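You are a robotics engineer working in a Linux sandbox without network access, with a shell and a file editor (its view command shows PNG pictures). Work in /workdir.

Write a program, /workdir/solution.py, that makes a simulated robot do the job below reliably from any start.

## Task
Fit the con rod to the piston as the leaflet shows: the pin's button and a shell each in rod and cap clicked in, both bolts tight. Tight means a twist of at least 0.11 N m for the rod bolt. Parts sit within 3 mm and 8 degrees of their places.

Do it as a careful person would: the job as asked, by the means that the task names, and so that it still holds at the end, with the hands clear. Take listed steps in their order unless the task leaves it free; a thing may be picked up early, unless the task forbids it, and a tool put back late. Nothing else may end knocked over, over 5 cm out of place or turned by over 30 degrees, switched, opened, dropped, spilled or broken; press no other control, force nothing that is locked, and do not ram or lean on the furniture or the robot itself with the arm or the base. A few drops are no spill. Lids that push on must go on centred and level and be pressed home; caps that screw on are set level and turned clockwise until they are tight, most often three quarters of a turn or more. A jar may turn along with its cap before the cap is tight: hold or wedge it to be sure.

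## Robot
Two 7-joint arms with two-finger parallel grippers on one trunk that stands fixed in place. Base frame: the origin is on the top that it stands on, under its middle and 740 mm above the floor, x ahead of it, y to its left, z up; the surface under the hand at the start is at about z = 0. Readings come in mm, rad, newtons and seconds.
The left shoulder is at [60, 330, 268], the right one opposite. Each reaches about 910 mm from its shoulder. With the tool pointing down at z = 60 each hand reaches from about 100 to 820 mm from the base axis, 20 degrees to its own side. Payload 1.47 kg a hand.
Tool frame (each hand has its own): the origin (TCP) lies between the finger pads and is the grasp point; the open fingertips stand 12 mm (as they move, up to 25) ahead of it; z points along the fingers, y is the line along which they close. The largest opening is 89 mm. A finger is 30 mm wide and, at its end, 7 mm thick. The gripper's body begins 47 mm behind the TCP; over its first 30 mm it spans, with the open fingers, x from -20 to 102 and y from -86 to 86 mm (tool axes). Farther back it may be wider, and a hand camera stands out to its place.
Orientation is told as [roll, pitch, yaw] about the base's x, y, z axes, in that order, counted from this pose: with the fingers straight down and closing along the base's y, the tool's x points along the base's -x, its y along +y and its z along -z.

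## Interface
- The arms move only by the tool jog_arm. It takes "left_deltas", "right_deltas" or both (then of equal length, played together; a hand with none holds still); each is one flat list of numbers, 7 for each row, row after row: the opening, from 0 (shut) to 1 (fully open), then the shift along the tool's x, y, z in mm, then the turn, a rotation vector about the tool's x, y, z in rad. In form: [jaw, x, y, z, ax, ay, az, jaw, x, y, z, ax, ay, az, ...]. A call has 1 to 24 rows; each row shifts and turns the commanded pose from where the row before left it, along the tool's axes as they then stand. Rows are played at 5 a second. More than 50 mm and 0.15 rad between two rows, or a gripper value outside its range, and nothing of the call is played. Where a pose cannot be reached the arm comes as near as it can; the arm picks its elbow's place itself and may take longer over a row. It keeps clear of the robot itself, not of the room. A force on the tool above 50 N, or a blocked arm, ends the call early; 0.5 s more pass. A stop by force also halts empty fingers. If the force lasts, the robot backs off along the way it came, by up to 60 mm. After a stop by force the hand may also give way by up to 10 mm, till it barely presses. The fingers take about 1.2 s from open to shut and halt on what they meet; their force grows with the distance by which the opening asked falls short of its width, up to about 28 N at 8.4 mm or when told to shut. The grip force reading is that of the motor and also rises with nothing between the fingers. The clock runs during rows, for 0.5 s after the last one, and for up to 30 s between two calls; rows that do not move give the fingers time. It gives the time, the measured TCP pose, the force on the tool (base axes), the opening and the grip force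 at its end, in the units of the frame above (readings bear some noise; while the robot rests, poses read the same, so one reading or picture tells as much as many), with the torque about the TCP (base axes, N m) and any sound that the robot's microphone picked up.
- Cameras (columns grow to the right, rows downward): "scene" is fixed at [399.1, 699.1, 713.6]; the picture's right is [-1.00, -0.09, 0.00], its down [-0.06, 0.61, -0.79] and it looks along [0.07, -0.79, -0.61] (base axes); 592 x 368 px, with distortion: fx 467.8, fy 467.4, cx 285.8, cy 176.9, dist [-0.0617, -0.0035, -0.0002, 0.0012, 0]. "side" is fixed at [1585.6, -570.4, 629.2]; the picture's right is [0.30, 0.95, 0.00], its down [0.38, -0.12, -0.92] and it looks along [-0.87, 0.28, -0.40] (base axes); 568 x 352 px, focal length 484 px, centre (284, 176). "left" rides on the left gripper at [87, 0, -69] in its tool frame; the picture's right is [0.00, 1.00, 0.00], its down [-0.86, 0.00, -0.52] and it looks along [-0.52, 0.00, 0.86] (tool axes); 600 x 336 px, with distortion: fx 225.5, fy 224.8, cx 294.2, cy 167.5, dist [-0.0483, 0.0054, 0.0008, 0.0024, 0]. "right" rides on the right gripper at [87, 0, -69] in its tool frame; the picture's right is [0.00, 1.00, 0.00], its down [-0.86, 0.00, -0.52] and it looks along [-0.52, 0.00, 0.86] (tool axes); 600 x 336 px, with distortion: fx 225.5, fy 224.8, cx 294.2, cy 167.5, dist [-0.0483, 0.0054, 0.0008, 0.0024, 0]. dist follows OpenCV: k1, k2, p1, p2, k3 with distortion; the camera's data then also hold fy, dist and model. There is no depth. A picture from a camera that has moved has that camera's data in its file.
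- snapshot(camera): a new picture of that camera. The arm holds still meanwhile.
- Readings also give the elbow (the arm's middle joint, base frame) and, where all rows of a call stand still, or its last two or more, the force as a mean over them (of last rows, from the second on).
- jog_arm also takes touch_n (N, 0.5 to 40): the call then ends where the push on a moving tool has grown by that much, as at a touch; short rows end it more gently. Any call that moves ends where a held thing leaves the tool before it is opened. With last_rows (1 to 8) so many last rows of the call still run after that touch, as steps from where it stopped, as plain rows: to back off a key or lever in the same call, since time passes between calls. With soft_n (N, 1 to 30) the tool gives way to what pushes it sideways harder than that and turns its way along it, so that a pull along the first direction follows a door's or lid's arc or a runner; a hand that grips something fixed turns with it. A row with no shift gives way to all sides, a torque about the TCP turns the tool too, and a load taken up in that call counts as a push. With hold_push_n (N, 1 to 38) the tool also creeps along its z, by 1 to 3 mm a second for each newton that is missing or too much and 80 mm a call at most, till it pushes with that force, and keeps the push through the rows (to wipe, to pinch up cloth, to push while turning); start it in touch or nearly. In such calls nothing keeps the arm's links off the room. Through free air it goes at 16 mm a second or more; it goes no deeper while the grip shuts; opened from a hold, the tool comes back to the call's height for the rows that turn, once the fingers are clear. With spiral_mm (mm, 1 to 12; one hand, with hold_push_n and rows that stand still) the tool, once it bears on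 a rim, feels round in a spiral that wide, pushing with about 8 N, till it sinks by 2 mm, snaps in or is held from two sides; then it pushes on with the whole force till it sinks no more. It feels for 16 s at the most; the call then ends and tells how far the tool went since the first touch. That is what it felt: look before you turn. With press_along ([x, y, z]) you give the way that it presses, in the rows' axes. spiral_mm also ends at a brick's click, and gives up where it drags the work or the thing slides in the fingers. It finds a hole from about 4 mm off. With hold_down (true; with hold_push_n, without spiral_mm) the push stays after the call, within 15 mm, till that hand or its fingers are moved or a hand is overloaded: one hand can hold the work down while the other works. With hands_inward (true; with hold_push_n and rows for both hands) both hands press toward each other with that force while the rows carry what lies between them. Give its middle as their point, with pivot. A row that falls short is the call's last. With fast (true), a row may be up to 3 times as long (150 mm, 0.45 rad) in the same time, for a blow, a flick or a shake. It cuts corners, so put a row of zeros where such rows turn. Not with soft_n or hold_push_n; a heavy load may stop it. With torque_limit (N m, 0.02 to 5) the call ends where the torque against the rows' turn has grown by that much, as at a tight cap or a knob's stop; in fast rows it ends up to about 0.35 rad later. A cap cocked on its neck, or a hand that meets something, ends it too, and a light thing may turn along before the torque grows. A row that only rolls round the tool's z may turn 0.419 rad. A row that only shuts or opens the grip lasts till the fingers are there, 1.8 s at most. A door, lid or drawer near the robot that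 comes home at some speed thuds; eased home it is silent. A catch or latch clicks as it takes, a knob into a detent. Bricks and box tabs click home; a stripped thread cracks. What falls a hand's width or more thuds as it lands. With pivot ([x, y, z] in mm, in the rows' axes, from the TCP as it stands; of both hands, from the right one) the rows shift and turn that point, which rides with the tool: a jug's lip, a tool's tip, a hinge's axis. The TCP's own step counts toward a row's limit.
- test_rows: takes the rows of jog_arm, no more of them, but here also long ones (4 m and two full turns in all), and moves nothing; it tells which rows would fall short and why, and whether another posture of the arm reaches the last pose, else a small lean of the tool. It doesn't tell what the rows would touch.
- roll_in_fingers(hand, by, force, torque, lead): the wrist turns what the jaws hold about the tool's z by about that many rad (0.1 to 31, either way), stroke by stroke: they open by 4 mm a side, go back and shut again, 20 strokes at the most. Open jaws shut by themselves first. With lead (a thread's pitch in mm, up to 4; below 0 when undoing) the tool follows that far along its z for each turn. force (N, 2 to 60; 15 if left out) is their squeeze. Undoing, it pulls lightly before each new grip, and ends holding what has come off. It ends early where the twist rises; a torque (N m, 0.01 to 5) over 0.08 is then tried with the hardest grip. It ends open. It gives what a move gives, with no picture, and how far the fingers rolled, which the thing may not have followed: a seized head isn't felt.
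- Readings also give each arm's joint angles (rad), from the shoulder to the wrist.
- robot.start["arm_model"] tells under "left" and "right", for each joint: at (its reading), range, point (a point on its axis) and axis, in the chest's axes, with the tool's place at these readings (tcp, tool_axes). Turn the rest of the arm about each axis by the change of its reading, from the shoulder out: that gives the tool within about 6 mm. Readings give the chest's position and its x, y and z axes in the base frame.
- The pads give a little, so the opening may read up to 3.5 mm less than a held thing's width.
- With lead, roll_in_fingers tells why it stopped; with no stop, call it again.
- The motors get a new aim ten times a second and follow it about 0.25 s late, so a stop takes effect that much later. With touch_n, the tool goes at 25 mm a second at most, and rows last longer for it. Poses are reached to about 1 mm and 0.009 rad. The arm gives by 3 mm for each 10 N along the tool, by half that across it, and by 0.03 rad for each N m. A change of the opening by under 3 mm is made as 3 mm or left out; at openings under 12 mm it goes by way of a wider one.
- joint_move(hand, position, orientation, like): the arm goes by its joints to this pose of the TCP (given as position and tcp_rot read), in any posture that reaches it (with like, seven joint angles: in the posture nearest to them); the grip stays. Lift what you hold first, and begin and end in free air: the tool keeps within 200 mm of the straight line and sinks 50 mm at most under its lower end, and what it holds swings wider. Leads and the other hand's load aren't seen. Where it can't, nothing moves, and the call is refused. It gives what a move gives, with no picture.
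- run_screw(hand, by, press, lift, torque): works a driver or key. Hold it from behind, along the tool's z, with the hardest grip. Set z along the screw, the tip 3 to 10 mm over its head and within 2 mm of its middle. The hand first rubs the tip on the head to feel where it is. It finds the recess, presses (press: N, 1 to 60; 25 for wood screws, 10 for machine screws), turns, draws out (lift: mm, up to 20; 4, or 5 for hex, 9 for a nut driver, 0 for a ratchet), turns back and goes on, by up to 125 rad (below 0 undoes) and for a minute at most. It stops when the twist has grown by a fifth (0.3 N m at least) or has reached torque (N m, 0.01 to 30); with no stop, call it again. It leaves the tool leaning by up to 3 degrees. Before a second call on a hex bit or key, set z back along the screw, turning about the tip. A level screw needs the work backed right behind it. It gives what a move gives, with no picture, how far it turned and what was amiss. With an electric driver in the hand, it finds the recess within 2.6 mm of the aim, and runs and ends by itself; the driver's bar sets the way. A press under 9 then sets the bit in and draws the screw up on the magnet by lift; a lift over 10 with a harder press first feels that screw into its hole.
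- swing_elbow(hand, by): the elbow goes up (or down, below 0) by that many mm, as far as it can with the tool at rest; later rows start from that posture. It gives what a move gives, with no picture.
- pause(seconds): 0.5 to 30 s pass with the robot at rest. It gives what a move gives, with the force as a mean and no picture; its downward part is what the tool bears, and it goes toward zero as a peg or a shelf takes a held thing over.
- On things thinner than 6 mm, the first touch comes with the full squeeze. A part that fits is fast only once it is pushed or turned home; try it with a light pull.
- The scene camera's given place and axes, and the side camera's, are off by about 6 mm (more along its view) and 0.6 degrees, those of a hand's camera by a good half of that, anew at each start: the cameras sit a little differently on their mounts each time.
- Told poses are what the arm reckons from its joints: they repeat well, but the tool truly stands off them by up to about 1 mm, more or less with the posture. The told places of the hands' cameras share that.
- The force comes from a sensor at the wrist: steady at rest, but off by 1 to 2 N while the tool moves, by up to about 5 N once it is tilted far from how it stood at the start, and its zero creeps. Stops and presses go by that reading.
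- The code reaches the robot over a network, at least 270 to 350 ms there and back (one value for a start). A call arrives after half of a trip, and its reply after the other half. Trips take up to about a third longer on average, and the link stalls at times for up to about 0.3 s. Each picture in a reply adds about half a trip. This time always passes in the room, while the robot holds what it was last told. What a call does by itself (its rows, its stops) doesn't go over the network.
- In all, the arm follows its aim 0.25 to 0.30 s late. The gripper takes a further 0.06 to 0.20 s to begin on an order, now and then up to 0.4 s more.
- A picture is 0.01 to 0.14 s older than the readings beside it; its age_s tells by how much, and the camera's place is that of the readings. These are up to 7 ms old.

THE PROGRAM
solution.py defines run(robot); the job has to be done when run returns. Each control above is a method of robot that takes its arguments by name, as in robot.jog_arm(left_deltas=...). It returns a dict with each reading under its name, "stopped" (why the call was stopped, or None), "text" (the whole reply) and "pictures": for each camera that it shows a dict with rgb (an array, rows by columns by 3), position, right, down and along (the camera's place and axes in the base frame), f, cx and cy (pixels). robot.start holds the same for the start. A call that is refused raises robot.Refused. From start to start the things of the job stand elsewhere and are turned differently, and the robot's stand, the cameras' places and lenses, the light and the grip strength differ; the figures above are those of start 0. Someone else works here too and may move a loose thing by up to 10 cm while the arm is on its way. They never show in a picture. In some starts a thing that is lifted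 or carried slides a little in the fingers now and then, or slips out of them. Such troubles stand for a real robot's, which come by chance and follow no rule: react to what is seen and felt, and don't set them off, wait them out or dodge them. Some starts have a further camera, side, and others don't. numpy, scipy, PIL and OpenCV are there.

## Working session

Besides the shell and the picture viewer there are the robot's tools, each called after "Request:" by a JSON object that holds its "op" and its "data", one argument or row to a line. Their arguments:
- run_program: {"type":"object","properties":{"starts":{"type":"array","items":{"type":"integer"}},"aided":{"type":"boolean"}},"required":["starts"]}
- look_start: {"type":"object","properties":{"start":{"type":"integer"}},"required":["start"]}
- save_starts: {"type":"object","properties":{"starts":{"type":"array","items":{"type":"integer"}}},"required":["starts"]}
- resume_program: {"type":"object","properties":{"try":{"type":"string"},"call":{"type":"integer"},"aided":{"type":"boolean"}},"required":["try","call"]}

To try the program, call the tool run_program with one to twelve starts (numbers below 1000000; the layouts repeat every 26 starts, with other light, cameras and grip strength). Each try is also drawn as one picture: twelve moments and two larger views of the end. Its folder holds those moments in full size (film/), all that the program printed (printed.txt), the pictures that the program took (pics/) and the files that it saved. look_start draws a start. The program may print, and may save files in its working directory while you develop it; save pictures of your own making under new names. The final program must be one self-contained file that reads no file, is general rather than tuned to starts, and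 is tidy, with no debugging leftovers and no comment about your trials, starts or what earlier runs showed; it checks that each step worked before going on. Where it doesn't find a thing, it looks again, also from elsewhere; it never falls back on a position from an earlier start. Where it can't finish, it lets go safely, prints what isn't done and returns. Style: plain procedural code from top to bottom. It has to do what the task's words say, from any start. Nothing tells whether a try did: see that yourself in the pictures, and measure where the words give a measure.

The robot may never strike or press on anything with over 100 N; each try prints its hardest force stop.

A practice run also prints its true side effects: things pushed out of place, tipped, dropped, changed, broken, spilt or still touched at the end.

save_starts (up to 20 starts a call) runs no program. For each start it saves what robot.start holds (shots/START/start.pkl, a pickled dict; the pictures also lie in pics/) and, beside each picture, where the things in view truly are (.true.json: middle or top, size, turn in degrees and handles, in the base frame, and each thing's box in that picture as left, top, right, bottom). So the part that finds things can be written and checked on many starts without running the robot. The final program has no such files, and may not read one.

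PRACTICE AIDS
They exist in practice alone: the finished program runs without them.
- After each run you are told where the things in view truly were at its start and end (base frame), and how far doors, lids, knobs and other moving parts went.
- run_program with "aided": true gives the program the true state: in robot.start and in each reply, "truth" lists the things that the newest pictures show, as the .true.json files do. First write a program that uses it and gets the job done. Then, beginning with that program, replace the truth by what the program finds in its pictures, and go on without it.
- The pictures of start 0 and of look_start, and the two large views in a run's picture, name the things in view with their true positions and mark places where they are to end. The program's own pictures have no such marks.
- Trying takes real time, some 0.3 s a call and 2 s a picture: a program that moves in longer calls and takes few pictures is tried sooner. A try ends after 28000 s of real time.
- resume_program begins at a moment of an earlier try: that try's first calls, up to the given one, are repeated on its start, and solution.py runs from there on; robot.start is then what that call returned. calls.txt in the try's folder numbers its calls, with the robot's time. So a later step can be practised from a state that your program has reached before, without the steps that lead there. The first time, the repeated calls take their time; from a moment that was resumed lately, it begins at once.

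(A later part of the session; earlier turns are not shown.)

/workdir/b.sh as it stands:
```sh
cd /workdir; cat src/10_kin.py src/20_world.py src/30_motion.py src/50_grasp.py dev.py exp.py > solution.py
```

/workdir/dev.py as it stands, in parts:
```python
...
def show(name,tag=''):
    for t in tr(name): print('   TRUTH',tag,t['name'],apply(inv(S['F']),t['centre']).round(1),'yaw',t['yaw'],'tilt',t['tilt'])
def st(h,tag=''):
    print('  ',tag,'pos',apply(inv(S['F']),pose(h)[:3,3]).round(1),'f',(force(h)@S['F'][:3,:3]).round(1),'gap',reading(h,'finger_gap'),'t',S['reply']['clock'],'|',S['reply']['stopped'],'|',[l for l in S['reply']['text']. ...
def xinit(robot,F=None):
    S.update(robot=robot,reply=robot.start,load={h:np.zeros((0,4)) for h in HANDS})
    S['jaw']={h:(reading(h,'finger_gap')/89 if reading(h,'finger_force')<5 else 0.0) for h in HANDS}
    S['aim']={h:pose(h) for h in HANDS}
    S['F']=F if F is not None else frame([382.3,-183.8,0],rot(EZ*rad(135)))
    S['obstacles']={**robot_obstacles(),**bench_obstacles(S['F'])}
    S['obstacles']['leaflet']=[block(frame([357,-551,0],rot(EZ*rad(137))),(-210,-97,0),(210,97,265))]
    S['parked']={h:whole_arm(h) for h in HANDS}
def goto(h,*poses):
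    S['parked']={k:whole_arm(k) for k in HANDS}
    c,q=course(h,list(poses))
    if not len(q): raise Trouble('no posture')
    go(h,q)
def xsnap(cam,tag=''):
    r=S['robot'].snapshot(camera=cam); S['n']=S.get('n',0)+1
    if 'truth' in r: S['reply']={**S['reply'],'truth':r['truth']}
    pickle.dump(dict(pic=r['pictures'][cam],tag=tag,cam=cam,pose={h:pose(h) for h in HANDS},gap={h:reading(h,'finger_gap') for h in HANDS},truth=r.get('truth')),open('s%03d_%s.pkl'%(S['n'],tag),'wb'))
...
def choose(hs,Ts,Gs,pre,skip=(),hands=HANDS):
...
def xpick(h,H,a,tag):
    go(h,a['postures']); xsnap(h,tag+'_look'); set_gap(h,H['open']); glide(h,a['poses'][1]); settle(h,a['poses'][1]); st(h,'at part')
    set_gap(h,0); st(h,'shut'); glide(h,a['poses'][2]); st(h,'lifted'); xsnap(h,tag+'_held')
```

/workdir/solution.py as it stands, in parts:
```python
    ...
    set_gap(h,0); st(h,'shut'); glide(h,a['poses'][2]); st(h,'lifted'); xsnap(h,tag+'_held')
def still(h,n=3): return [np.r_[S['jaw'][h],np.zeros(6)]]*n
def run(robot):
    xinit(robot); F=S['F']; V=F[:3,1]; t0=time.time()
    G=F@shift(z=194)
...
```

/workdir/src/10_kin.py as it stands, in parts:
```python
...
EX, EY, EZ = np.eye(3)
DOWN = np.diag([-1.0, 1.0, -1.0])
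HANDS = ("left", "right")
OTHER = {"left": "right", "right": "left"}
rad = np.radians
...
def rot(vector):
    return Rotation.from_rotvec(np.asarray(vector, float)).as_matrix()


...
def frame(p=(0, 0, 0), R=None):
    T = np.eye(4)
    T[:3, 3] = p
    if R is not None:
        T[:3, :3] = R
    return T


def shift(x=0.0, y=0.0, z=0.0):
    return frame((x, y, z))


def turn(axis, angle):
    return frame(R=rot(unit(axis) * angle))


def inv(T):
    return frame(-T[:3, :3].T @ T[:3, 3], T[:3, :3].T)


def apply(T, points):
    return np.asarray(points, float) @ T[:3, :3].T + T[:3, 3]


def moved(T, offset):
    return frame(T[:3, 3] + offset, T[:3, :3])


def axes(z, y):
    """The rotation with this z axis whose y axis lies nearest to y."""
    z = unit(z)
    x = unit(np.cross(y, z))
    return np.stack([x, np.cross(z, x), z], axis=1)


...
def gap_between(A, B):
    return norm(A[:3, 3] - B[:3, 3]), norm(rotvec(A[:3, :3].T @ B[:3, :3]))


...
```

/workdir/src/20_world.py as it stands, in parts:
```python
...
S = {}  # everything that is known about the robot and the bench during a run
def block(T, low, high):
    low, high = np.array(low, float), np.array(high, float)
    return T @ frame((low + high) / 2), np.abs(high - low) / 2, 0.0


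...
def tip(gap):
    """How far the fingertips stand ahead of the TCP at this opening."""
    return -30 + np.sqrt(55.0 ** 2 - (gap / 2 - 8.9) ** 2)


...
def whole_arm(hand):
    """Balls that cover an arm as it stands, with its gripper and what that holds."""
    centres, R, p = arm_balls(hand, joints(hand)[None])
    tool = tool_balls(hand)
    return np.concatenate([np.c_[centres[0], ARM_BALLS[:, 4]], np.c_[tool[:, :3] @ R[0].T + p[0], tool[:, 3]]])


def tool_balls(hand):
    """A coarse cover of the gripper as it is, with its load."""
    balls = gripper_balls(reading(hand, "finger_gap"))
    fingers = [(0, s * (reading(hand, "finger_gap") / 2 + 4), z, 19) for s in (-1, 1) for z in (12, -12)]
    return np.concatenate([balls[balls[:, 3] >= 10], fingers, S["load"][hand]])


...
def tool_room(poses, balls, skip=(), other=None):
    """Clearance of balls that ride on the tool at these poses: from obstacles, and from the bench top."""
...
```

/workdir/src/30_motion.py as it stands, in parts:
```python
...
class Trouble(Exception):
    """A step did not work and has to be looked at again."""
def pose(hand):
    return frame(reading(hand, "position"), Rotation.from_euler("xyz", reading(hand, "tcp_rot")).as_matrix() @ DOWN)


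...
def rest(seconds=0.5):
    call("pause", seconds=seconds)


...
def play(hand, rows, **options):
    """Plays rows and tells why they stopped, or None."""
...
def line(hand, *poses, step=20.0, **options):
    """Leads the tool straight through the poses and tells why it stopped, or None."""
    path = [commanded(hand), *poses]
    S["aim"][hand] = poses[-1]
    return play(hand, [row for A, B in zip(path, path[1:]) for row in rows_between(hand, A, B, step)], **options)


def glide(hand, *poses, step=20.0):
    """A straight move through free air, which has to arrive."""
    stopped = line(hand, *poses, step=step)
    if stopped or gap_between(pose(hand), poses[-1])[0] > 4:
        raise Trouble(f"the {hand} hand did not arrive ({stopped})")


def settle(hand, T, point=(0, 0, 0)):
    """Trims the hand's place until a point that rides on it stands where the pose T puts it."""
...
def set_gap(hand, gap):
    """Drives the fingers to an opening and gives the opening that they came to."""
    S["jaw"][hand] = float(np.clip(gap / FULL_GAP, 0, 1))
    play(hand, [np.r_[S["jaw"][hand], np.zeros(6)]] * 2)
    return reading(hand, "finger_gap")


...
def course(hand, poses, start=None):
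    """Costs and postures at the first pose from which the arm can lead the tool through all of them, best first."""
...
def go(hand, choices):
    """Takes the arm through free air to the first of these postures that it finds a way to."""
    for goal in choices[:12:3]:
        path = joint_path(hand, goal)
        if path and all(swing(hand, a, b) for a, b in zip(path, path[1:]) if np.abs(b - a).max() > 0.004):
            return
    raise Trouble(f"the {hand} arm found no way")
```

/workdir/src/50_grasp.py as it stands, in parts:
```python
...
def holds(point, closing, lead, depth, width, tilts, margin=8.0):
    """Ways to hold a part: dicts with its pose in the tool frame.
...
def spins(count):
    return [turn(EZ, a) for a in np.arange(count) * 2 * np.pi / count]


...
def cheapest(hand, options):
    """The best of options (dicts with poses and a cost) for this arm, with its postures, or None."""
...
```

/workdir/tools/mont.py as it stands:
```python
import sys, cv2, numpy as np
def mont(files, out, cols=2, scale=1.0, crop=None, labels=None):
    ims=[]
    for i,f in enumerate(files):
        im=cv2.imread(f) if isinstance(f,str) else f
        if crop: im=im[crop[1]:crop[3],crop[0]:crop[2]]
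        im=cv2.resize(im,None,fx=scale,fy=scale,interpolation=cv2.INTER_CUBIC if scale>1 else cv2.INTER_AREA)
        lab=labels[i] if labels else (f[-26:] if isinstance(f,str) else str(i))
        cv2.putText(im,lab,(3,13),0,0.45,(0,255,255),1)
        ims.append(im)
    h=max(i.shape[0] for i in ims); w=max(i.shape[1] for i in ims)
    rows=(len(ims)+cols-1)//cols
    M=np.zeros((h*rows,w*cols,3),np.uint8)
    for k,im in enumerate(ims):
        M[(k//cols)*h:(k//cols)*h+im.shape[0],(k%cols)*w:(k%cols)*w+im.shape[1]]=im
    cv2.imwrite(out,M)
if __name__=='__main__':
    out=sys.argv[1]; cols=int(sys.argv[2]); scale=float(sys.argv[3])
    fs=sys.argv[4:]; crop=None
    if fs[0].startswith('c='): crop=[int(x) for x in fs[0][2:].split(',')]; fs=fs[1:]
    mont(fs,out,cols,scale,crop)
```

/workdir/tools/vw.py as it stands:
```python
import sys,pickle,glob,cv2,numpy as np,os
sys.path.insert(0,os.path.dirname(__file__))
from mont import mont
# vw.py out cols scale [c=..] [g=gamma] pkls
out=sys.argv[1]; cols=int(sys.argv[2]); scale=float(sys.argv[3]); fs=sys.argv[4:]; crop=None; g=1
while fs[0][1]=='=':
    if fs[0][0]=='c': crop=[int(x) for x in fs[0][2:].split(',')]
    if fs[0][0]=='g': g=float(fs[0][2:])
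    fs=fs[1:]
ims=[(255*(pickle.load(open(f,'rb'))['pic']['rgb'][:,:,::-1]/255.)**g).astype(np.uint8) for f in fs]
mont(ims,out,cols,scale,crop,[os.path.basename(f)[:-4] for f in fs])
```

View /workdir/runs/011_start0/film.png

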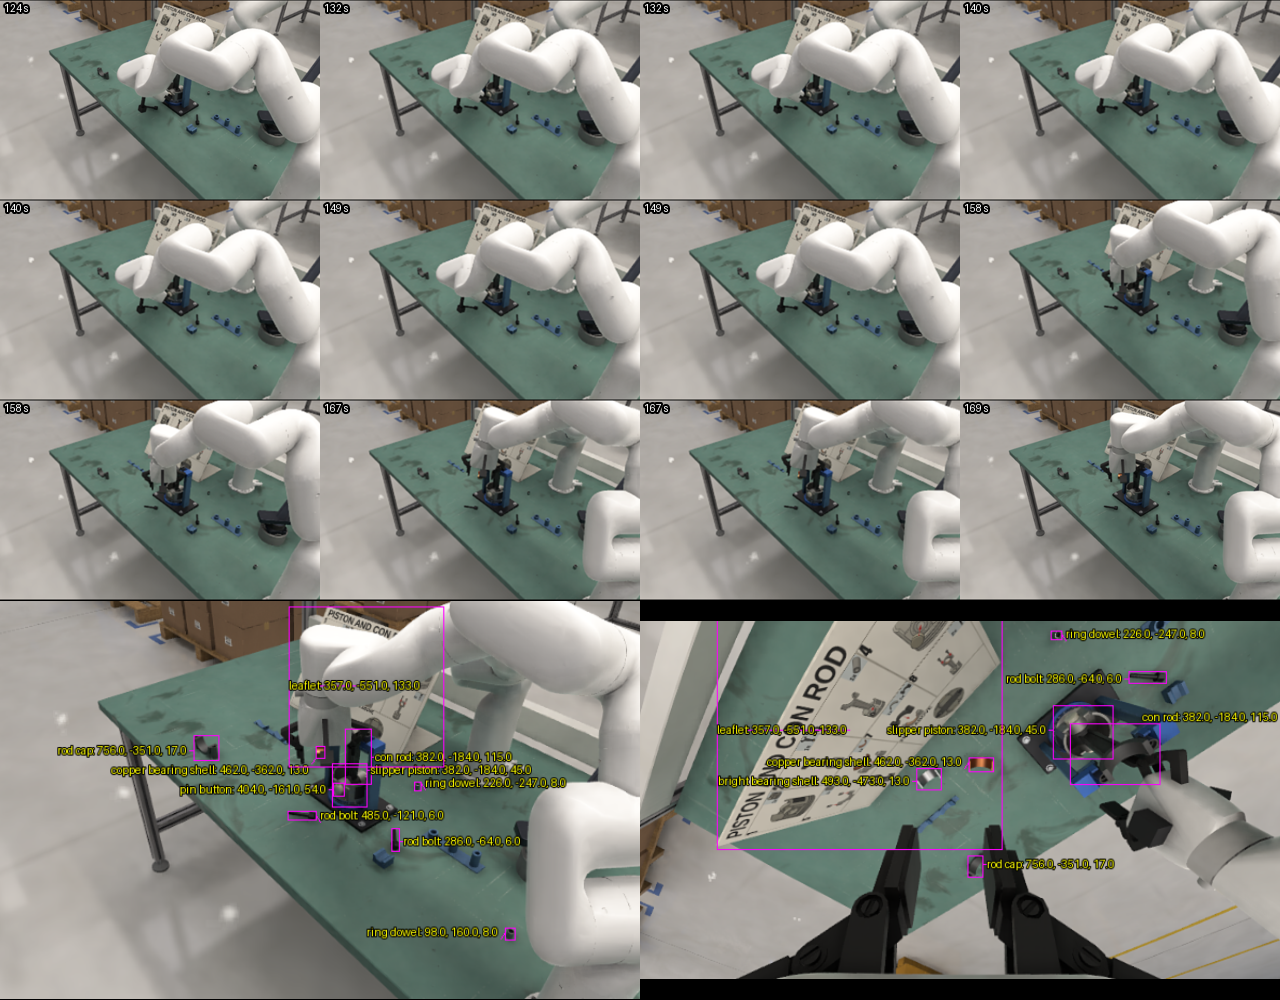

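```bash
cd /workdir; tail -22 runs/011_start0/calls.txt; ls runs/011_start0/film
```

```text
79 126.2 s jog_arm
80 129.1 s pause
81 130.3 s jog_arm
82 132.2 s pause
83 132.5 s snapshot
84 134.6 s jog_arm
85 135.8 s jog_arm
86 138.4 s jog_arm
87 140.5 s jog_arm
88 142.6 s jog_arm
89 144.7 s jog_arm
90 146.8 s jog_arm
91 148.7 s pause
92 149.9 s jog_arm
93 152.1 s jog_arm
94 154.6 s jog_arm
95 157.5 s joint_move
96 159.8 s joint_move
97 162.3 s joint_move
98 164.8 s joint_move
99 166.8 s joint_move
100 168.4 s joint_move
00_124s.png
01_132s.png
02_132s.png
03_140s.png
04_140s.png
05_149s.png
06_149s.png
07_158s.png
08_158s.png
09_167s.png
10_167s.png
11_169s.png
```

```bash
cd /workdir; python3 - <<'E'
s=open('dev.py').read()
s=s.replace("""    c,q=course(h,list(poses))
""","""    r=tool_room(list(poses),tool_balls(h),other=S['parked'][OTHER[h]])
    if min(r[0].min(),r[1].min())<8: raise Trouble(f'goal collides {r}')
    c,q=course(h,list(poses))
""")
s+="""def still(h,n=3): return [np.r_[S['jaw'][h],np.zeros(6)]]*n
def nudge(h,d,n=1,**k): return play(h,[np.r_[S['jaw'][h],np.array(d,float)@pose(h)[:3,:3],0,0,0]]*n,**k)
"""
open('dev.py','w').write(s)
E
cat > exp.py <<'E'
def run(robot):
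    xinit(robot); F=S['F']; V=F[:3,1]; t0=time.time()
    G=F@shift(z=194)
    S['obstacles']['rod']=[block(G,(-16,-12,-158),(16,12,-25)),block(G,(-43,-12,-33),(43,12,0))]
    h='left'; st(h)
    T=frame((480,100,80),DOWN); goto(h,T); glide(h,moved(T,-50*EZ)); st(h)
    line(h,moved(T,-60*EZ),step=1,touch_n=2); st(h,'touch')
    for i in range(6): nudge(h,-EZ); st(h,'down 1'); 
    rest(2); st(h,'rest')
    for i in range(2): nudge(h,-3*EZ); st(h,'down 3'); 
    for i in range(5): nudge(h,3*EZ); st(h,'up 3'); 
    line(h,moved(T,-60*EZ),step=1,touch_n=2); st(h,'touch')
    play(h,still(h,6),hold_push_n=20); st(h,'press')
    for i in range(5): nudge(h,5*EZ); st(h,'up 5'); 
    line(h,moved(T,-80*EZ),step=2,touch_n=20); st(h,'touch 20')
    for i in range(3): nudge(h,5*EZ); st(h,'up 5'); 
    line(h,moved(T,-80*EZ),step=5,touch_n=5); st(h,'touch 5 fast')
    for i in range(2): nudge(h,5*EZ); st(h,'up 5'); 
E
sh b.sh
```

```text
(no output)
```

Request:
{"op": "resume_program", "data": {
  "try": "011_start0",
  "call": 93,
  "aided": true
}}

```text
start 0: the program ran to its end; ended at 199 s after 32 calls; force stops 0; side effects: none; picture: runs/012_start0/film.png
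truly, at the start (base frame, mm): con rod middle [558.0, -296.0, 12.0], turned 38.0 degrees; gudgeon pin middle [312.0, 0.0, 26.0], turned 135.0 degrees; rod cap middle [756.0, -351.0, 17.0], turned 142.0 degrees; ring dowel middle [226.0, -247.0, 8.0], turned 140.0 degrees; ring dowel middle [98.0, 160.0, 8.0], turned 62.0 degrees; pin button middle [392.0, -16.0, 10.0], turned -61.0 degrees; copper bearing shell middle [462.0, -362.0, 13.0], turned 91.0 degrees; bright bearing shell middle [493.0, -473.0, 13.0], turned 122.0 degrees; rod bolt middle [286.0, -64.0, 6.0], turned -26.0 degrees; rod bolt middle [485.0, -121.0, 6.0], turned 53.0 degrees; leaflet middle [357.0, -551.0, 133.0], turned 137.0 degrees; slipper piston middle [382.0, -184.0, 45.0], turned 135.0 degrees
truly, at the end (base frame, mm): con rod middle [382.0, -185.0, 115.0], turned -45.0 degrees; rod cap middle [756.0, -351.0, 17.0], turned 142.0 degrees; ring dowel middle [226.0, -247.0, 8.0], turned 140.0 degrees; ring dowel middle [98.0, 160.0, 8.0], turned 62.0 degrees; pin button middle [404.0, -161.0, 54.0], turned 135.0 degrees; copper bearing shell middle [462.0, -362.0, 13.0], turned 91.0 degrees; bright bearing shell middle [493.0, -473.0, 13.0], turned 122.0 degrees; rod bolt middle [286.0, -64.0, 6.0], turned -26.0 degrees; rod bolt middle [485.0, -121.0, 6.0], turned 53.0 degrees; slipper piston middle [381.0, -184.0, 45.0], turned 135.0 degrees; leaflet middle [357.0, -551.0, 133.0], turned 137.0 degrees
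-269.5   24.4] f [2.3 0.4 8.9] gap 0.0 t 165.2 | None | []
   down 1 pos [ 131.3 -269.5   24.4] f [ 2.9  0.5 10.9] gap 0.0 t 166.3 | None | []
   down 1 pos [ 131.3 -269.5   24.4] f [ 3.5  0.6 12.9] gap 0.0 t 167.4 | None | []
   rest pos [ 131.3 -269.5   24.4] f [ 3.5  0.6 13. ] gap 0.0 t 170.3 | None | []
   down 3 pos [ 131.3 -269.5   24.3] f [ 5.2  0.8 18.7] gap 0.0 t 171.4 | None | []
   down 3 pos [ 131.2 -269.5   24.3] f [ 6.9  1.1 24.7] gap 0.0 t 172.5 | None | []
   up 3 pos [ 131.2 -269.5   24.3] f [ 5.5  0.8 19.3] gap 0.0 t 173.6 | None | []
   up 3 pos [ 131.3 -269.5   24.3] f [ 3.7  0.7 13.3] gap 0.0 t 174.7 | None | []
   up 3 pos [ 131.3 -269.5   24.4] f [2.  0.4 7.3] gap 0.0 t 175.8 | None | []
   up 3 pos [ 131.4 -269.4   24.5] f [0.1 0.1 1. ] gap 0.0 t 176.9 | None | []
   up 3 pos [ 131.5 -269.5   27.5] f [-0.1  0.1 -0.3] gap 0.0 t 178.0 | None | []
   touch pos [ 131.2 -269.3   24.3] f [0.1 0.1 0.5] gap 0.0 t 179.9 | stopped in row 5 (left hand): the force on the tool changed by as much as was asked; the commanded pose now lies on the row's line, as far along as the tool got | []
   press pos [ 131.2 -269.3   24.1] f [ 4.3  1.8 19.8] gap 0.0 t 182.1 | None | []
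   up 5 pos [ 131.5 -269.4   24.2] f [ 2.8  0.6 10.8] gap 0.0 t 183.2 | None | []
   up 5 pos [ 131.5 -269.4   24.3] f [0.5 0.1 2.9] gap 0.0 t 184.3 | None | []
   up 5 pos [ 131.7 -269.5   28.6] f [-0.1  0.2 -0.2] gap 0.0 t 185.4 | None | []
   up 5 pos [ 131.7 -269.6   33.5] f [ 0.1  0.1 -0.2] gap 0.0 t 186.5 | None | []
   up 5 pos [ 131.9 -269.5   38.8] f [-0.   0.1 -0.3] gap 0.0 t 187.6 | None | []
   touch 20 pos [ 131.7 -269.1   24.2] f [0.8 0.1 1.4] gap 0.0 t 191.3 | stopped in row 14 (left hand): the force on the tool changed by as much as was asked; the commanded pose now lies on the row's line, as far along as the tool got | []
   up 5 pos [ 131.  -270.1   28.9] f [-0.1  0.2 -0.3] gap 0.0 t 192.4 | None | []
   up 5 pos [ 131.5 -269.5   34.1] f [-0.1  0.3 -0.4] gap 0.0 t 193.5 | None | []
   up 5 pos [ 131.5 -269.5   39. ] f [ 0.1  0.1 -0.3] gap 0.0 t 194.6 | None | []
   touch 5 fast pos [ 131.5 -269.1   24.3] f [0.6 0.1 0.9] gap 0.0 t 196.6 | stopped in row 5 (left hand): the force on the tool changed by as much as was asked; the commanded pose now lies on the row's line, as far along as the tool got | []
   up 5 pos [ 131.5 -269.9   29.1] f [-0.2  0.1 -0.3] gap 0.0 t 197.7 | None | []
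   up 5 pos [ 131.3 -269.6   34.3] f [-0.1 -0.  -0.3] gap 0.0 t 198.8 | None | []
```

```bash
cd /workdir
cat > exp.py <<'E'
PARK={'left':frame([350,400,400],DOWN),'right':frame([350,-420,420],DOWN)}
def park(h):
    if gap_between(pose(h),PARK[h])[0]>20: goto(h,PARK[h])
def run(robot):
    xinit(robot); F=S['F']; V=F[:3,1]; t0=time.time()
    G=F@shift(z=194)
    S['obstacles']['rod']=[block(G,(-16,-12,-158),(16,12,-25)),block(G,(-43,-12,-33),(43,12,0))]
    glide('left',moved(pose('left'),100*EZ))
    for p,s,h in (((98,160,0),1,'left'),((226,-247,0),-1,'right')):
        park(OTHER[h])
        hs=holds((0,0,16),EX,-EZ,6.5,12,(0,))
        h,H,a,b=choose(hs,[frame(p)@r for r in spins(12)],[G@shift(34*s,0,-8)@r for r in spins(8)],[70*EZ,14*EZ],hands=(h,))
        xpick(h,H,a,'dowel'); show('dowel')
        go(h,b['postures']); glide(h,b['poses'][1]); settle(h,b['poses'][1]); xsnap(h,'dowel_pre'); show('dowel'); st(h)
        print('want',apply(inv(F),b['poses'][2][:3,3]),time.time()-t0)
        line(h,moved(b['poses'][2],-5*EZ),step=2,touch_n=4); st(h,'in'); xsnap(h,'dowel_in'); show('dowel')
        set_gap(h,22); line(h,moved(pose(h),16*EZ)); show('dowel'); xsnap(h,'dowel_free'); show('dowel'); set_gap(h,0)
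        line(h,moved(pose(h),-30*EZ),step=2,touch_n=3); st(h,'touch')
        line(h,moved(pose(h),-30*EZ),step=2,touch_n=20); st(h,'press'); print('tip',pose(h)[2,3]-tip(0))
        line(h,moved(pose(h),50*EZ)); set_gap(h,50);  xsnap(h,'dowel_done'); show('dowel')
    h='right'
    hs=holds((0,0,0),EY,-EZ,-2.5,22,(0,))
    T=frame((462,-362,0),rot(EZ*rad(91)))
    h,H,a,b=choose(hs,[T],[G@shift(0,0,-25)@r for r in spins(2)],[90*EZ,35*EZ],skip=('rod',),hands=(h,))
    xpick(h,H,a,'shell'); show('copper')
    go(h,b['postures']); glide(h,b['poses'][1]); settle(h,b['poses'][1]); xsnap(h,'shell_pre'); show('copper'); st(h)
    print('want',apply(inv(F),b['poses'][2][:3,3]),time.time()-t0)
    line(h,moved(b['poses'][2],-3*EZ),step=3,touch_n=4); st(h,'in'); xsnap(h,'shell_in'); show('copper')
    set_gap(h,30); line(h,moved(pose(h),16*EZ)); xsnap(h,'shell_free'); show('copper'); set_gap(h,0)
    line(h,moved(pose(h),-30*EZ),step=2,touch_n=3); st(h,'touch')
    for f in (8,16,28):
        line(h,moved(pose(h),-30*EZ),step=2,touch_n=f); st(h,f'press {f}'); print('tip',pose(h)[2,3]-tip(0)); show('copper')
    line(h,moved(pose(h),60*EZ)); set_gap(h,50);  xsnap(h,'shell_done'); show('copper')
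E
sh b.sh;  python3 tools/dry.py 0 2>&1 | tail -8; tail -1 runs/012_start0/calls.txt
```

```text
   in pos [  0.    0.  193.5] f [0. 0. 0.] gap 12 t 0 | None | ['']
   touch pos [  0.    0.  179.5] f [0. 0. 0.] gap 12 t 0 | None | ['']
   press 8 pos [  0.    0.  149.5] f [0. 0. 0.] gap 12 t 0 | None | ['']
tip 125.18476175995829
   press 16 pos [  0.    0.  119.5] f [0. 0. 0.] gap 12 t 0 | None | ['']
tip 95.18476168626836
   press 28 pos [ 0.   0.  89.5] f [0. 0. 0.] gap 12 t 0 | None | ['']
tip 65.1847616347315
125 198.8 s jog_arm
```

Request:
{"op": "resume_program", "data": {
  "try": "012_start0",
  "call": 125,
  "aided": true
}}

```text
start 0: the program ran to its end; ended at 367 s after 106 calls; force stops 0; side effects: none; picture: runs/013_start0/film.png
truly, at the start (base frame, mm): con rod middle [558.0, -296.0, 12.0], turned 38.0 degrees; gudgeon pin middle [312.0, 0.0, 26.0], turned 135.0 degrees; rod cap middle [756.0, -351.0, 17.0], turned 142.0 degrees; ring dowel middle [226.0, -247.0, 8.0], turned 140.0 degrees; ring dowel middle [98.0, 160.0, 8.0], turned 62.0 degrees; pin button middle [392.0, -16.0, 10.0], turned -61.0 degrees; copper bearing shell middle [462.0, -362.0, 13.0], turned 91.0 degrees; bright bearing shell middle [493.0, -473.0, 13.0], turned 122.0 degrees; rod bolt middle [286.0, -64.0, 6.0], turned -26.0 degrees; rod bolt middle [485.0, -121.0, 6.0], turned 53.0 degrees; leaflet middle [357.0, -551.0, 133.0], turned 137.0 degrees; slipper piston middle [382.0, -184.0, 45.0], turned 135.0 degrees
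truly, at the end (base frame, mm): con rod middle [382.0, -184.0, 115.0], turned -46.0 degrees; rod cap middle [756.0, -351.0, 17.0], turned 142.0 degrees; ring dowel middle [406.0, -208.0, 196.0], turned -50.0 degrees; ring dowel middle [359.0, -160.0, 196.0], turned -87.0 degrees; pin button middle [404.0, -161.0, 54.0], turned 135.0 degrees; copper bearing shell middle [382.0, -184.0, 181.0], turned 136.0 degrees; bright bearing shell middle [493.0, -473.0, 13.0], turned 122.0 degrees; rod bolt middle [286.0, -64.0, 6.0], turned -26.0 degrees; rod bolt middle [485.0, -121.0, 6.0], turned 53.0 degrees; slipper piston middle [382.0, -184.0, 45.0], turned 135.0 degrees; leaflet middle [357.0, -551.0, 133.0], turned 137.0 degrees
much as was asked; the commanded pose now lies on the row's line, as far along as the tool got | []
tip 204.22486757270877
   TRUTH  ring dowel [-33.9   0.4 196. ] yaw -50.0 tilt 2
   TRUTH  ring dowel [ 33.3  -0.4 196. ] yaw -87.0 tilt 2
choose (np.float64(0.16), 'right', 0, array([ 0.  ,  0.  , 27.46]))
   at part pos [-182.6   70.4   27.8] f [-0.6  0.6  0.2] gap 38.4 t 329.9 | None | []
   shut pos [-182.6   70.3   27.7] f [-0.6  0.5  0.2] gap 22.1 t 331.8 | None | []
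   lifted pos [-182.2   70.5   97.7] f [-0.7  0.6  0. ] gap 22.1 t 333.5 | None | []
   TRUTH  copper bearing shell [-182.4   69.7   82. ] yaw 91.0 tilt 0
   TRUTH  copper bearing shell [  0.1  -1.1 215. ] yaw 135.0 tilt 0
    pos [ -0.5  -0.2 230.4] f [-0.6  0.6  0. ] gap 22.1 t 343.9 | None | []
want [  0.    -0.   196.46] 71.66702055931091
   in pos [ -0.4  -0.1 199.2] f [-0.4  1.3  0.7] gap 22.1 t 347.9 | stopped in row 13 (right hand): the force on the tool changed by as much as was asked; the commanded pose now lies on the row's line, as far along as the tool got | []
   TRUTH  copper bearing shell [  0.8  -0.4 184. ] yaw 135.0 tilt 0
   TRUTH  copper bearing shell [  0.1   0.4 182. ] yaw 135.0 tilt 0
   touch pos [ -0.5  -0.4 203. ] f [-0.5  0.6  0.5] gap 0.0 t 356.1 | stopped in row 9 (right hand): the force on the tool changed by as much as was asked; the commanded pose now lies on the row's line, as far along as the tool got | []
   press 8 pos [ -0.6  -0.6 202.9] f [-0.2  0.9  1.3] gap 0.0 t 357.8 | stopped in row 4 (right hand): the force on the tool changed by as much as was asked; the commanded pose now lies on the row's line, as far along as the tool got | []
tip 178.62486757270878
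   TRUTH  copper bearing shell [ -0.6  -0.4 182. ] yaw 136.0 tilt 0
   press 16 pos [ -0.5  -0.8 202.8] f [-0.1  1.6  2.2] gap 0.0 t 359.8 | stopped in row 6 (right hand): the force on the tool changed by as much as was asked; the commanded pose now lies on the row's line, as far along as the tool got | []
tip 178.52486757270879
   TRUTH  copper bearing shell [ -0.6  -0.4 182. ] yaw 136.0 tilt 0
   press 28 pos [ -0.4  -0.8 201.7] f [0.3 2.1 2.8] gap 0.0 t 362.4 | stopped in row 9 (right hand): the force on the tool changed by as much as was asked; the commanded pose now lies on the row's line, as far along as the tool got | ['heard: snap']
tip 177.42486757270876
   TRUTH  copper bearing shell [  0.1   0.4 181. ] yaw 136.0 tilt 0
   TRUTH  copper bearing shell [  0.1   0.4 181. ] yaw 136.0 tilt 0
```

```bash
cd /workdir; cut -c1-170 runs/013_start0/printed.txt | sed 's/stopped in row.*lies on/TOUCH/'; python3 tools/vw.py v/a.png 3 1.0 g=0.75 runs/013_start0/s0{01,02,03,04,05,06,13,14,15,16,17,18}*.pkl
```

```text
choose (np.float64(1.98), 'left', 0, array([ 0.  ,  0.  , 34.42]))
   at part pos [443.9 -42.1  34.6] f [-0.   0.1 -0.2] gap 28.1 t 225.8 | None | []
   shut pos [444.1 -42.2  34.5] f [ 0.1  0.1 -0.2] gap 12.0 t 227.7 | None | []
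   lifted pos [443.5 -42.3 104.4] f [-0.   0.1 -0.5] gap 12.0 t 229.4 | None | []
   TRUTH  ring dowel [ 65.8 155.2   8. ] yaw 140.0 tilt 0
   TRUTH  ring dowel [444.1 -42.1  78. ] yaw 62.0 tilt 0
   TRUTH  ring dowel [ 65.8 155.2   8. ] yaw 140.0 tilt 0
   TRUTH  ring dowel [ 33.3  -0.4 208. ] yaw -88.0 tilt 0
    pos [ 33.8  -0.1 234.5] f [-0.1  0.1 -0.3] gap 12.0 t 244.1 | None | []
want [ 34.     0.   220.42] 20.061047315597534
   in pos [ 34.2  -0.1 222.7] f [0.1 0.1 0.5] gap 12.0 t 247.2 | stopped in row 9 (left hand): the force on the tool changed by as much as was asked; the commanded pose n
   TRUTH  ring dowel [ 65.8 155.2   8. ] yaw 140.0 tilt 0
   TRUTH  ring dowel [ 34.   -1.1 196. ] yaw -88.0 tilt 0
   TRUTH  ring dowel [ 65.8 155.2   8. ] yaw 140.0 tilt 0
   TRUTH  ring dowel [ 33.3  -0.4 196. ] yaw -88.0 tilt 2
   TRUTH  ring dowel [ 65.8 155.2   8. ] yaw 140.0 tilt 0
   TRUTH  ring dowel [ 33.3  -0.4 196. ] yaw -88.0 tilt 2
   touch pos [ 34.1   0.4 228.3] f [ 0.1 -0.1  0.3] gap 0.0 t 255.3 | stopped in row 8 (left hand): the force on the tool changed by as much as was asked; the commanded p
   press pos [ 33.9   0.6 228.5] f [ 0.2 -0.4  0.9] gap 0.0 t 257.7 | stopped in row 8 (left hand): the force on the tool changed by as much as was asked; the commanded p
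tip 204.22486757270877
   TRUTH  ring dowel [ 65.8 155.2   8. ] yaw 140.0 tilt 0
   TRUTH  ring dowel [ 33.3  -0.4 196. ] yaw -87.0 tilt 2
choose (np.float64(1.6), 'right', 0, array([ 0.  ,  0.  , 34.42]))
   at part pos [ 65.9 155.   34.4] f [-0.8  0.7  0.1] gap 27.6 t 282.3 | None | []
   shut pos [ 65.9 155.   34.4] f [-0.6  0.6  0.3] gap 12.0 t 284.2 | None | []
   lifted pos [ 65.6 155.1 105.1] f [-0.5  0.6 -0.3] gap 12.0 t 285.9 | None | []
   TRUTH  ring dowel [ 65.8 155.2  79. ] yaw 140.0 tilt 0
   TRUTH  ring dowel [ 33.3  -0.4 196. ] yaw -87.0 tilt 2
   TRUTH  ring dowel [-33.9   0.4 208. ] yaw -54.0 tilt 0
   TRUTH  ring dowel [ 33.3  -0.4 196. ] yaw -87.0 tilt 2
    pos [-33.9  -0.1 234.3] f [-0.6  0.5  0.1] gap 12.0 t 301.6 | None | []
want [-34.    -0.   220.42] 49.201151847839355
   in pos [-34.4   0.4 227.2] f [-1.1  1.3  0.7] gap 12.0 t 304.2 | stopped in row 6 (right hand): the force on the tool changed by as much as was asked; the commanded po
   TRUTH  ring dowel [-33.9   0.4 201. ] yaw -54.0 tilt 0
   TRUTH  ring dowel [ 33.3  -0.4 196. ] yaw -87.0 tilt 2
   TRUTH  ring dowel [-34.6   1.1 196. ] yaw -50.0 tilt 2
   TRUTH  ring dowel [ 33.3  -0.4 196. ] yaw -87.0 tilt 2
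   TRUTH  ring dowel [-34.6   1.1 196. ] yaw -50.0 tilt 2
   TRUTH  ring dowel [ 33.3  -0.4 196. ] yaw -87.0 tilt 2
   touch pos [-34.4   0.4 228.5] f [-0.5  0.9  1. ] gap 0.0 t 312.7 | stopped in row 10 (right hand): the force on the tool changed by as much as was asked; the commanded
   press pos [-34.6  -0.1 228.5] f [-0.4  0.7  1.2] gap 0.0 t 314.9 | stopped in row 7 (right hand): the force on the tool changed by as much as was asked; the commanded 
tip 204.22486757270877
   TRUTH  ring dowel [-33.9   0.4 196. ] yaw -50.0 tilt 2
   TRUTH  ring dowel [ 33.3  -0.4 196. ] yaw -87.0 tilt 2
choose (np.float64(0.16), 'right', 0, array([ 0.  ,  0.  , 27.46]))
   at part pos [-182.6   70.4   27.8] f [-0.6  0.6  0.2] gap 38.4 t 329.9 | None | []
   shut pos [-182.6   70.3   27.7] f [-0.6  0.5  0.2] gap 22.1 t 331.8 | None | []
   lifted pos [-182.2   70.5   97.7] f [-0.7  0.6  0. ] gap 22.1 t 333.5 | None | []
   TRUTH  copper bearing shell [-182.4   69.7   82. ] yaw 91.0 tilt 0
   TRUTH  copper bearing shell [  0.1  -1.1 215. ] yaw 135.0 tilt 0
    pos [ -0.5  -0.2 230.4] f [-0.6  0.6  0. ] gap 22.1 t 343.9 | None | []
want [  0.    -0.   196.46] 71.66702055931091
   in pos [ -0.4  -0.1 199.2] f [-0.4  1.3  0.7] gap 22.1 t 347.9 | stopped in row 13 (right hand): the force on the tool changed by as much as was asked; the commanded p
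   TRUTH  copper bearing shell [  0.8  -0.4 184. ] yaw 135.0 tilt 0
   TRUTH  copper bearing shell [  0.1   0.4 182. ] yaw 135.0 tilt 0
   touch pos [ -0.5  -0.4 203. ] f [-0.5  0.6  0.5] gap 0.0 t 356.1 | stopped in row 9 (right hand): the force on the tool changed by as much as was asked; the commanded 
   press 8 pos [ -0.6  -0.6 202.9] f [-0.2  0.9  1.3] gap 0.0 t 357.8 | stopped in row 4 (right hand): the force on the tool changed by as much as was asked; the commande
tip 178.62486757270878
   TRUTH  copper bearing shell [ -0.6  -0.4 182. ] yaw 136.0 tilt 0
   press 16 pos [ -0.5  -0.8 202.8] f [-0.1  1.6  2.2] gap 0.0 t 359.8 | stopped in row 6 (right hand): the force on the tool changed by as much as was asked; the command
tip 178.52486757270879
   TRUTH  copper bearing shell [ -0.6  -0.4 182. ] yaw 136.0 tilt 0
   press 28 pos [ -0.4  -0.8 201.7] f [0.3 2.1 2.8] gap 0.0 t 362.4 | stopped in row 9 (right hand): the force on the tool changed by as much as was asked; the commanded 
tip 177.42486757270876
   TRUTH  copper bearing shell [  0.1   0.4 181. ] yaw 136.0 tilt 0
   TRUTH  copper bearing shell [  0.1   0.4 181. ] yaw 136.0 tilt 0
```

View /workdir/v/a.png

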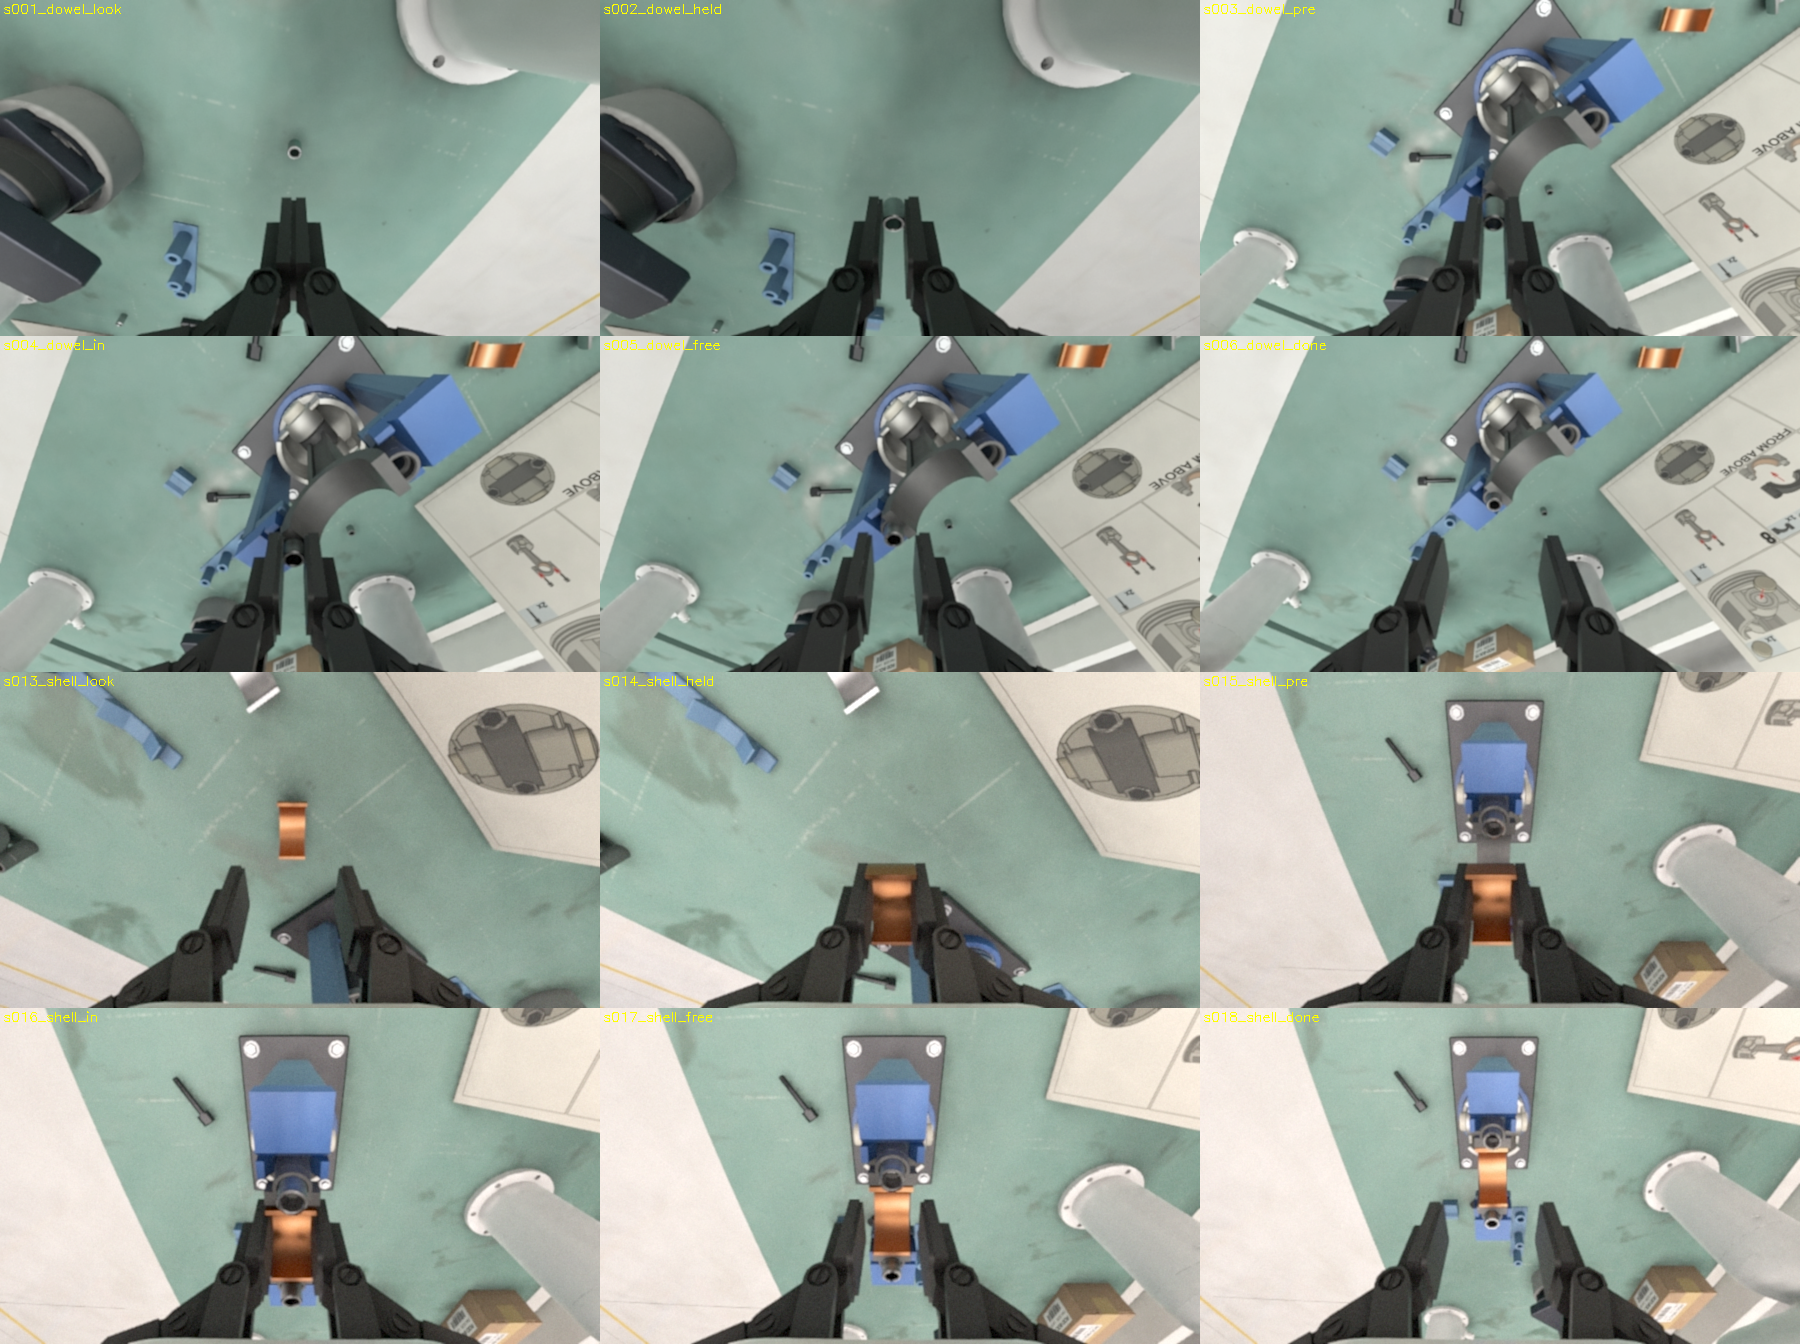

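```bash
cd /workdir
tail -1 runs/013_start0/calls.txt
python3 - <<'E'
s=open('dev.py').read()
s=s.replace("""'|',S['reply']['stopped'],'|'""","""'|',(S['reply']['stopped'] or '')[:60].replace('the force on the tool changed by','TOUCH'),'|'""")
s+="""PARK={'left':frame([350,400,400],DOWN),'right':frame([350,-420,420],DOWN)}
def park(h):
    if gap_between(pose(h),PARK[h])[0]>20: goto(h,PARK[h])
"""
open('dev.py','w').write(s)
E
cat > exp.py <<'E'
def run(robot):
    xinit(robot); F=S['F']; V=F[:3,1]; t0=time.time()
    G=F@shift(z=194)
    S['obstacles']['rod']=[block(G,(-16,-12,-158),(16,12,-25)),block(G,(-43,-12,-33),(43,12,0))]
    h='right'
    hs=holds((0,0,0),EY,-EZ,-2.5,22,(0,))
    T=frame((493,-473,0),rot(EZ*rad(122))); C=frame((756,-351,34),rot(EZ*rad(142)))
    S['obstacles']['leaflet']=[block(frame([357,-551,0],rot(EZ*rad(137))),(-210,-60,0),(210,97,265))]
    h,H,a,b=choose(hs,[T],[C@shift(0,0,-25)@r for r in spins(2)],[90*EZ,35*EZ],skip=('rod',),hands=(h,))
    xpick(h,H,a,'shell'); show('bright')
    go(h,b['postures']); glide(h,b['poses'][1]); settle(h,b['poses'][1]); xsnap(h,'shell_pre'); show('bright'); show('cap'); st(h)
    print('want',apply(inv(F),b['poses'][2][:3,3]),time.time()-t0)
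    line(h,moved(b['poses'][2],-3*EZ),step=3,touch_n=4); st(h,'in'); xsnap(h,'shell_in'); show('bright')
    set_gap(h,30); line(h,moved(pose(h),16*EZ)); xsnap(h,'shell_free'); show('bright'); set_gap(h,0)
    line(h,moved(pose(h),-30*EZ),step=2,touch_n=3); st(h,'touch')
    for f in (12,18,24,32):
        line(h,moved(pose(h),-30*EZ),step=2,touch_n=f); st(h,f'press {f}'); print('tip',pose(h)[2,3]-tip(0)); show('bright'); show('cap')
        if 'snap' in S['reply']['text']: break
    line(h,moved(pose(h),80*EZ)); set_gap(h,50);  xsnap(h,'shell_done'); show('bright'); show('cap')
    C=C@turn(EX,np.pi)
    Hs=holds((26,0,0),EY,EZ,16,24,(0,))+holds((-26,0,0),EY,EZ,16,24,(0,))
    Bs=holds((0,0,33),EY,-EZ,12,24,(0,))
    S['parked']={k:whole_arm(k) for k in HANDS}
    H=Hs[0]; P=C@inv(H['part']); opts=[]
    for H in Hs:
        P=C@inv(H['part']); opts.append(dict(poses=[P@shift(z=-80),P,moved(P,70*EZ)],cost=0,H=H))
    a=cheapest(h,opts); H=a['H']; xpick(h,H,a,'cap'); show('cap')
    M=frame((450,0,380),axes(EY,EX)); opts=[dict(poses=[M@r@inv(H['part'])],cost=0,M=M@r) for r in spins(4)]
    m=cheapest(h,opts); go(h,m['postures']); settle(h,m['poses'][0]); xsnap(h,'cap_shown'); show('cap')
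    M=pose(h)@H['part']; k='left'; S['parked']={j:whole_arm(j) for j in HANDS}; S['parked'][h]=S['parked'][h][:17]
    opts=[dict(poses=[M@inv(B['part'])@shift(z=-70),M@inv(B['part'])],cost=0,H=B) for B in Bs]
    t=cheapest(k,opts); B=t['H']; go(k,t['postures']); set_gap(k,44); xsnap(k,'cap_look'); glide(k,t['poses'][1]); settle(k,t['poses'][1]); xsnap(k,'cap_at'); st(k); st(h)
    set_gap(k,0); st(k,'shut'); st(h); set_gap(h,44); st(k); st(h,'open'); show('cap'); glide(h,pose(h)@shift(z=-80)); xsnap(k,'cap_taken'); xsnap(h,'cap_given'); show('cap'); show('bright'); print('expect',apply(inv(F)@pose(k)@B['part'],(0,0,17)))
    park(h); h=k; S['parked']={j:whole_arm(j) for j in HANDS}
    opts=[dict(poses=[moved(P,70*EZ),moved(P,16*EZ),P],cost=0) for P in [G@r@inv(B['part']) for r in spins(2)]]
    b=cheapest(h,opts); go(h,b['postures']); glide(h,b['poses'][1]); settle(h,b['poses'][1]); xsnap(h,'cap_pre'); show('cap'); st(h)
    print('want',apply(inv(F),b['poses'][2][:3,3]),time.time()-t0)
    line(h,moved(b['poses'][2],-8*EZ),step=2,touch_n=10); st(h,'in'); xsnap(h,'cap_in'); show('cap')
    set_gap(h,40); line(h,moved(pose(h),60*EZ)); xsnap(h,'cap_done'); show('cap'); show('dowel'); show('shell')
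E
sh b.sh;  python3 tools/dry.py 0 2>&1 | tail -8
```

```text
224 366.4 s snapshot
   shut pos [ 114.6 -210.3  380. ] f [0. 0. 0.] gap 12 t 0 |  | ['']
    pos [  75.8 -171.5  406. ] f [0. 0. 0.] gap 12 t 0 |  | ['']
    pos [ 114.6 -210.3  380. ] f [0. 0. 0.] gap 12 t 0 |  | ['']
   open pos [  75.8 -171.5  406. ] f [0. 0. 0.] gap 44.0 t 0 |  | ['']
expect [  94.12 -189.86  380.  ]
    pos [  0.   -0.  255.9] f [0. 0. 0.] gap 12 t 0 |  | ['']
want [  0.    -0.   239.91] 0.8054695129394531
   in pos [  0.   -0.  231.9] f [0. 0. 0.] gap 12 t 0 |  | ['']
```

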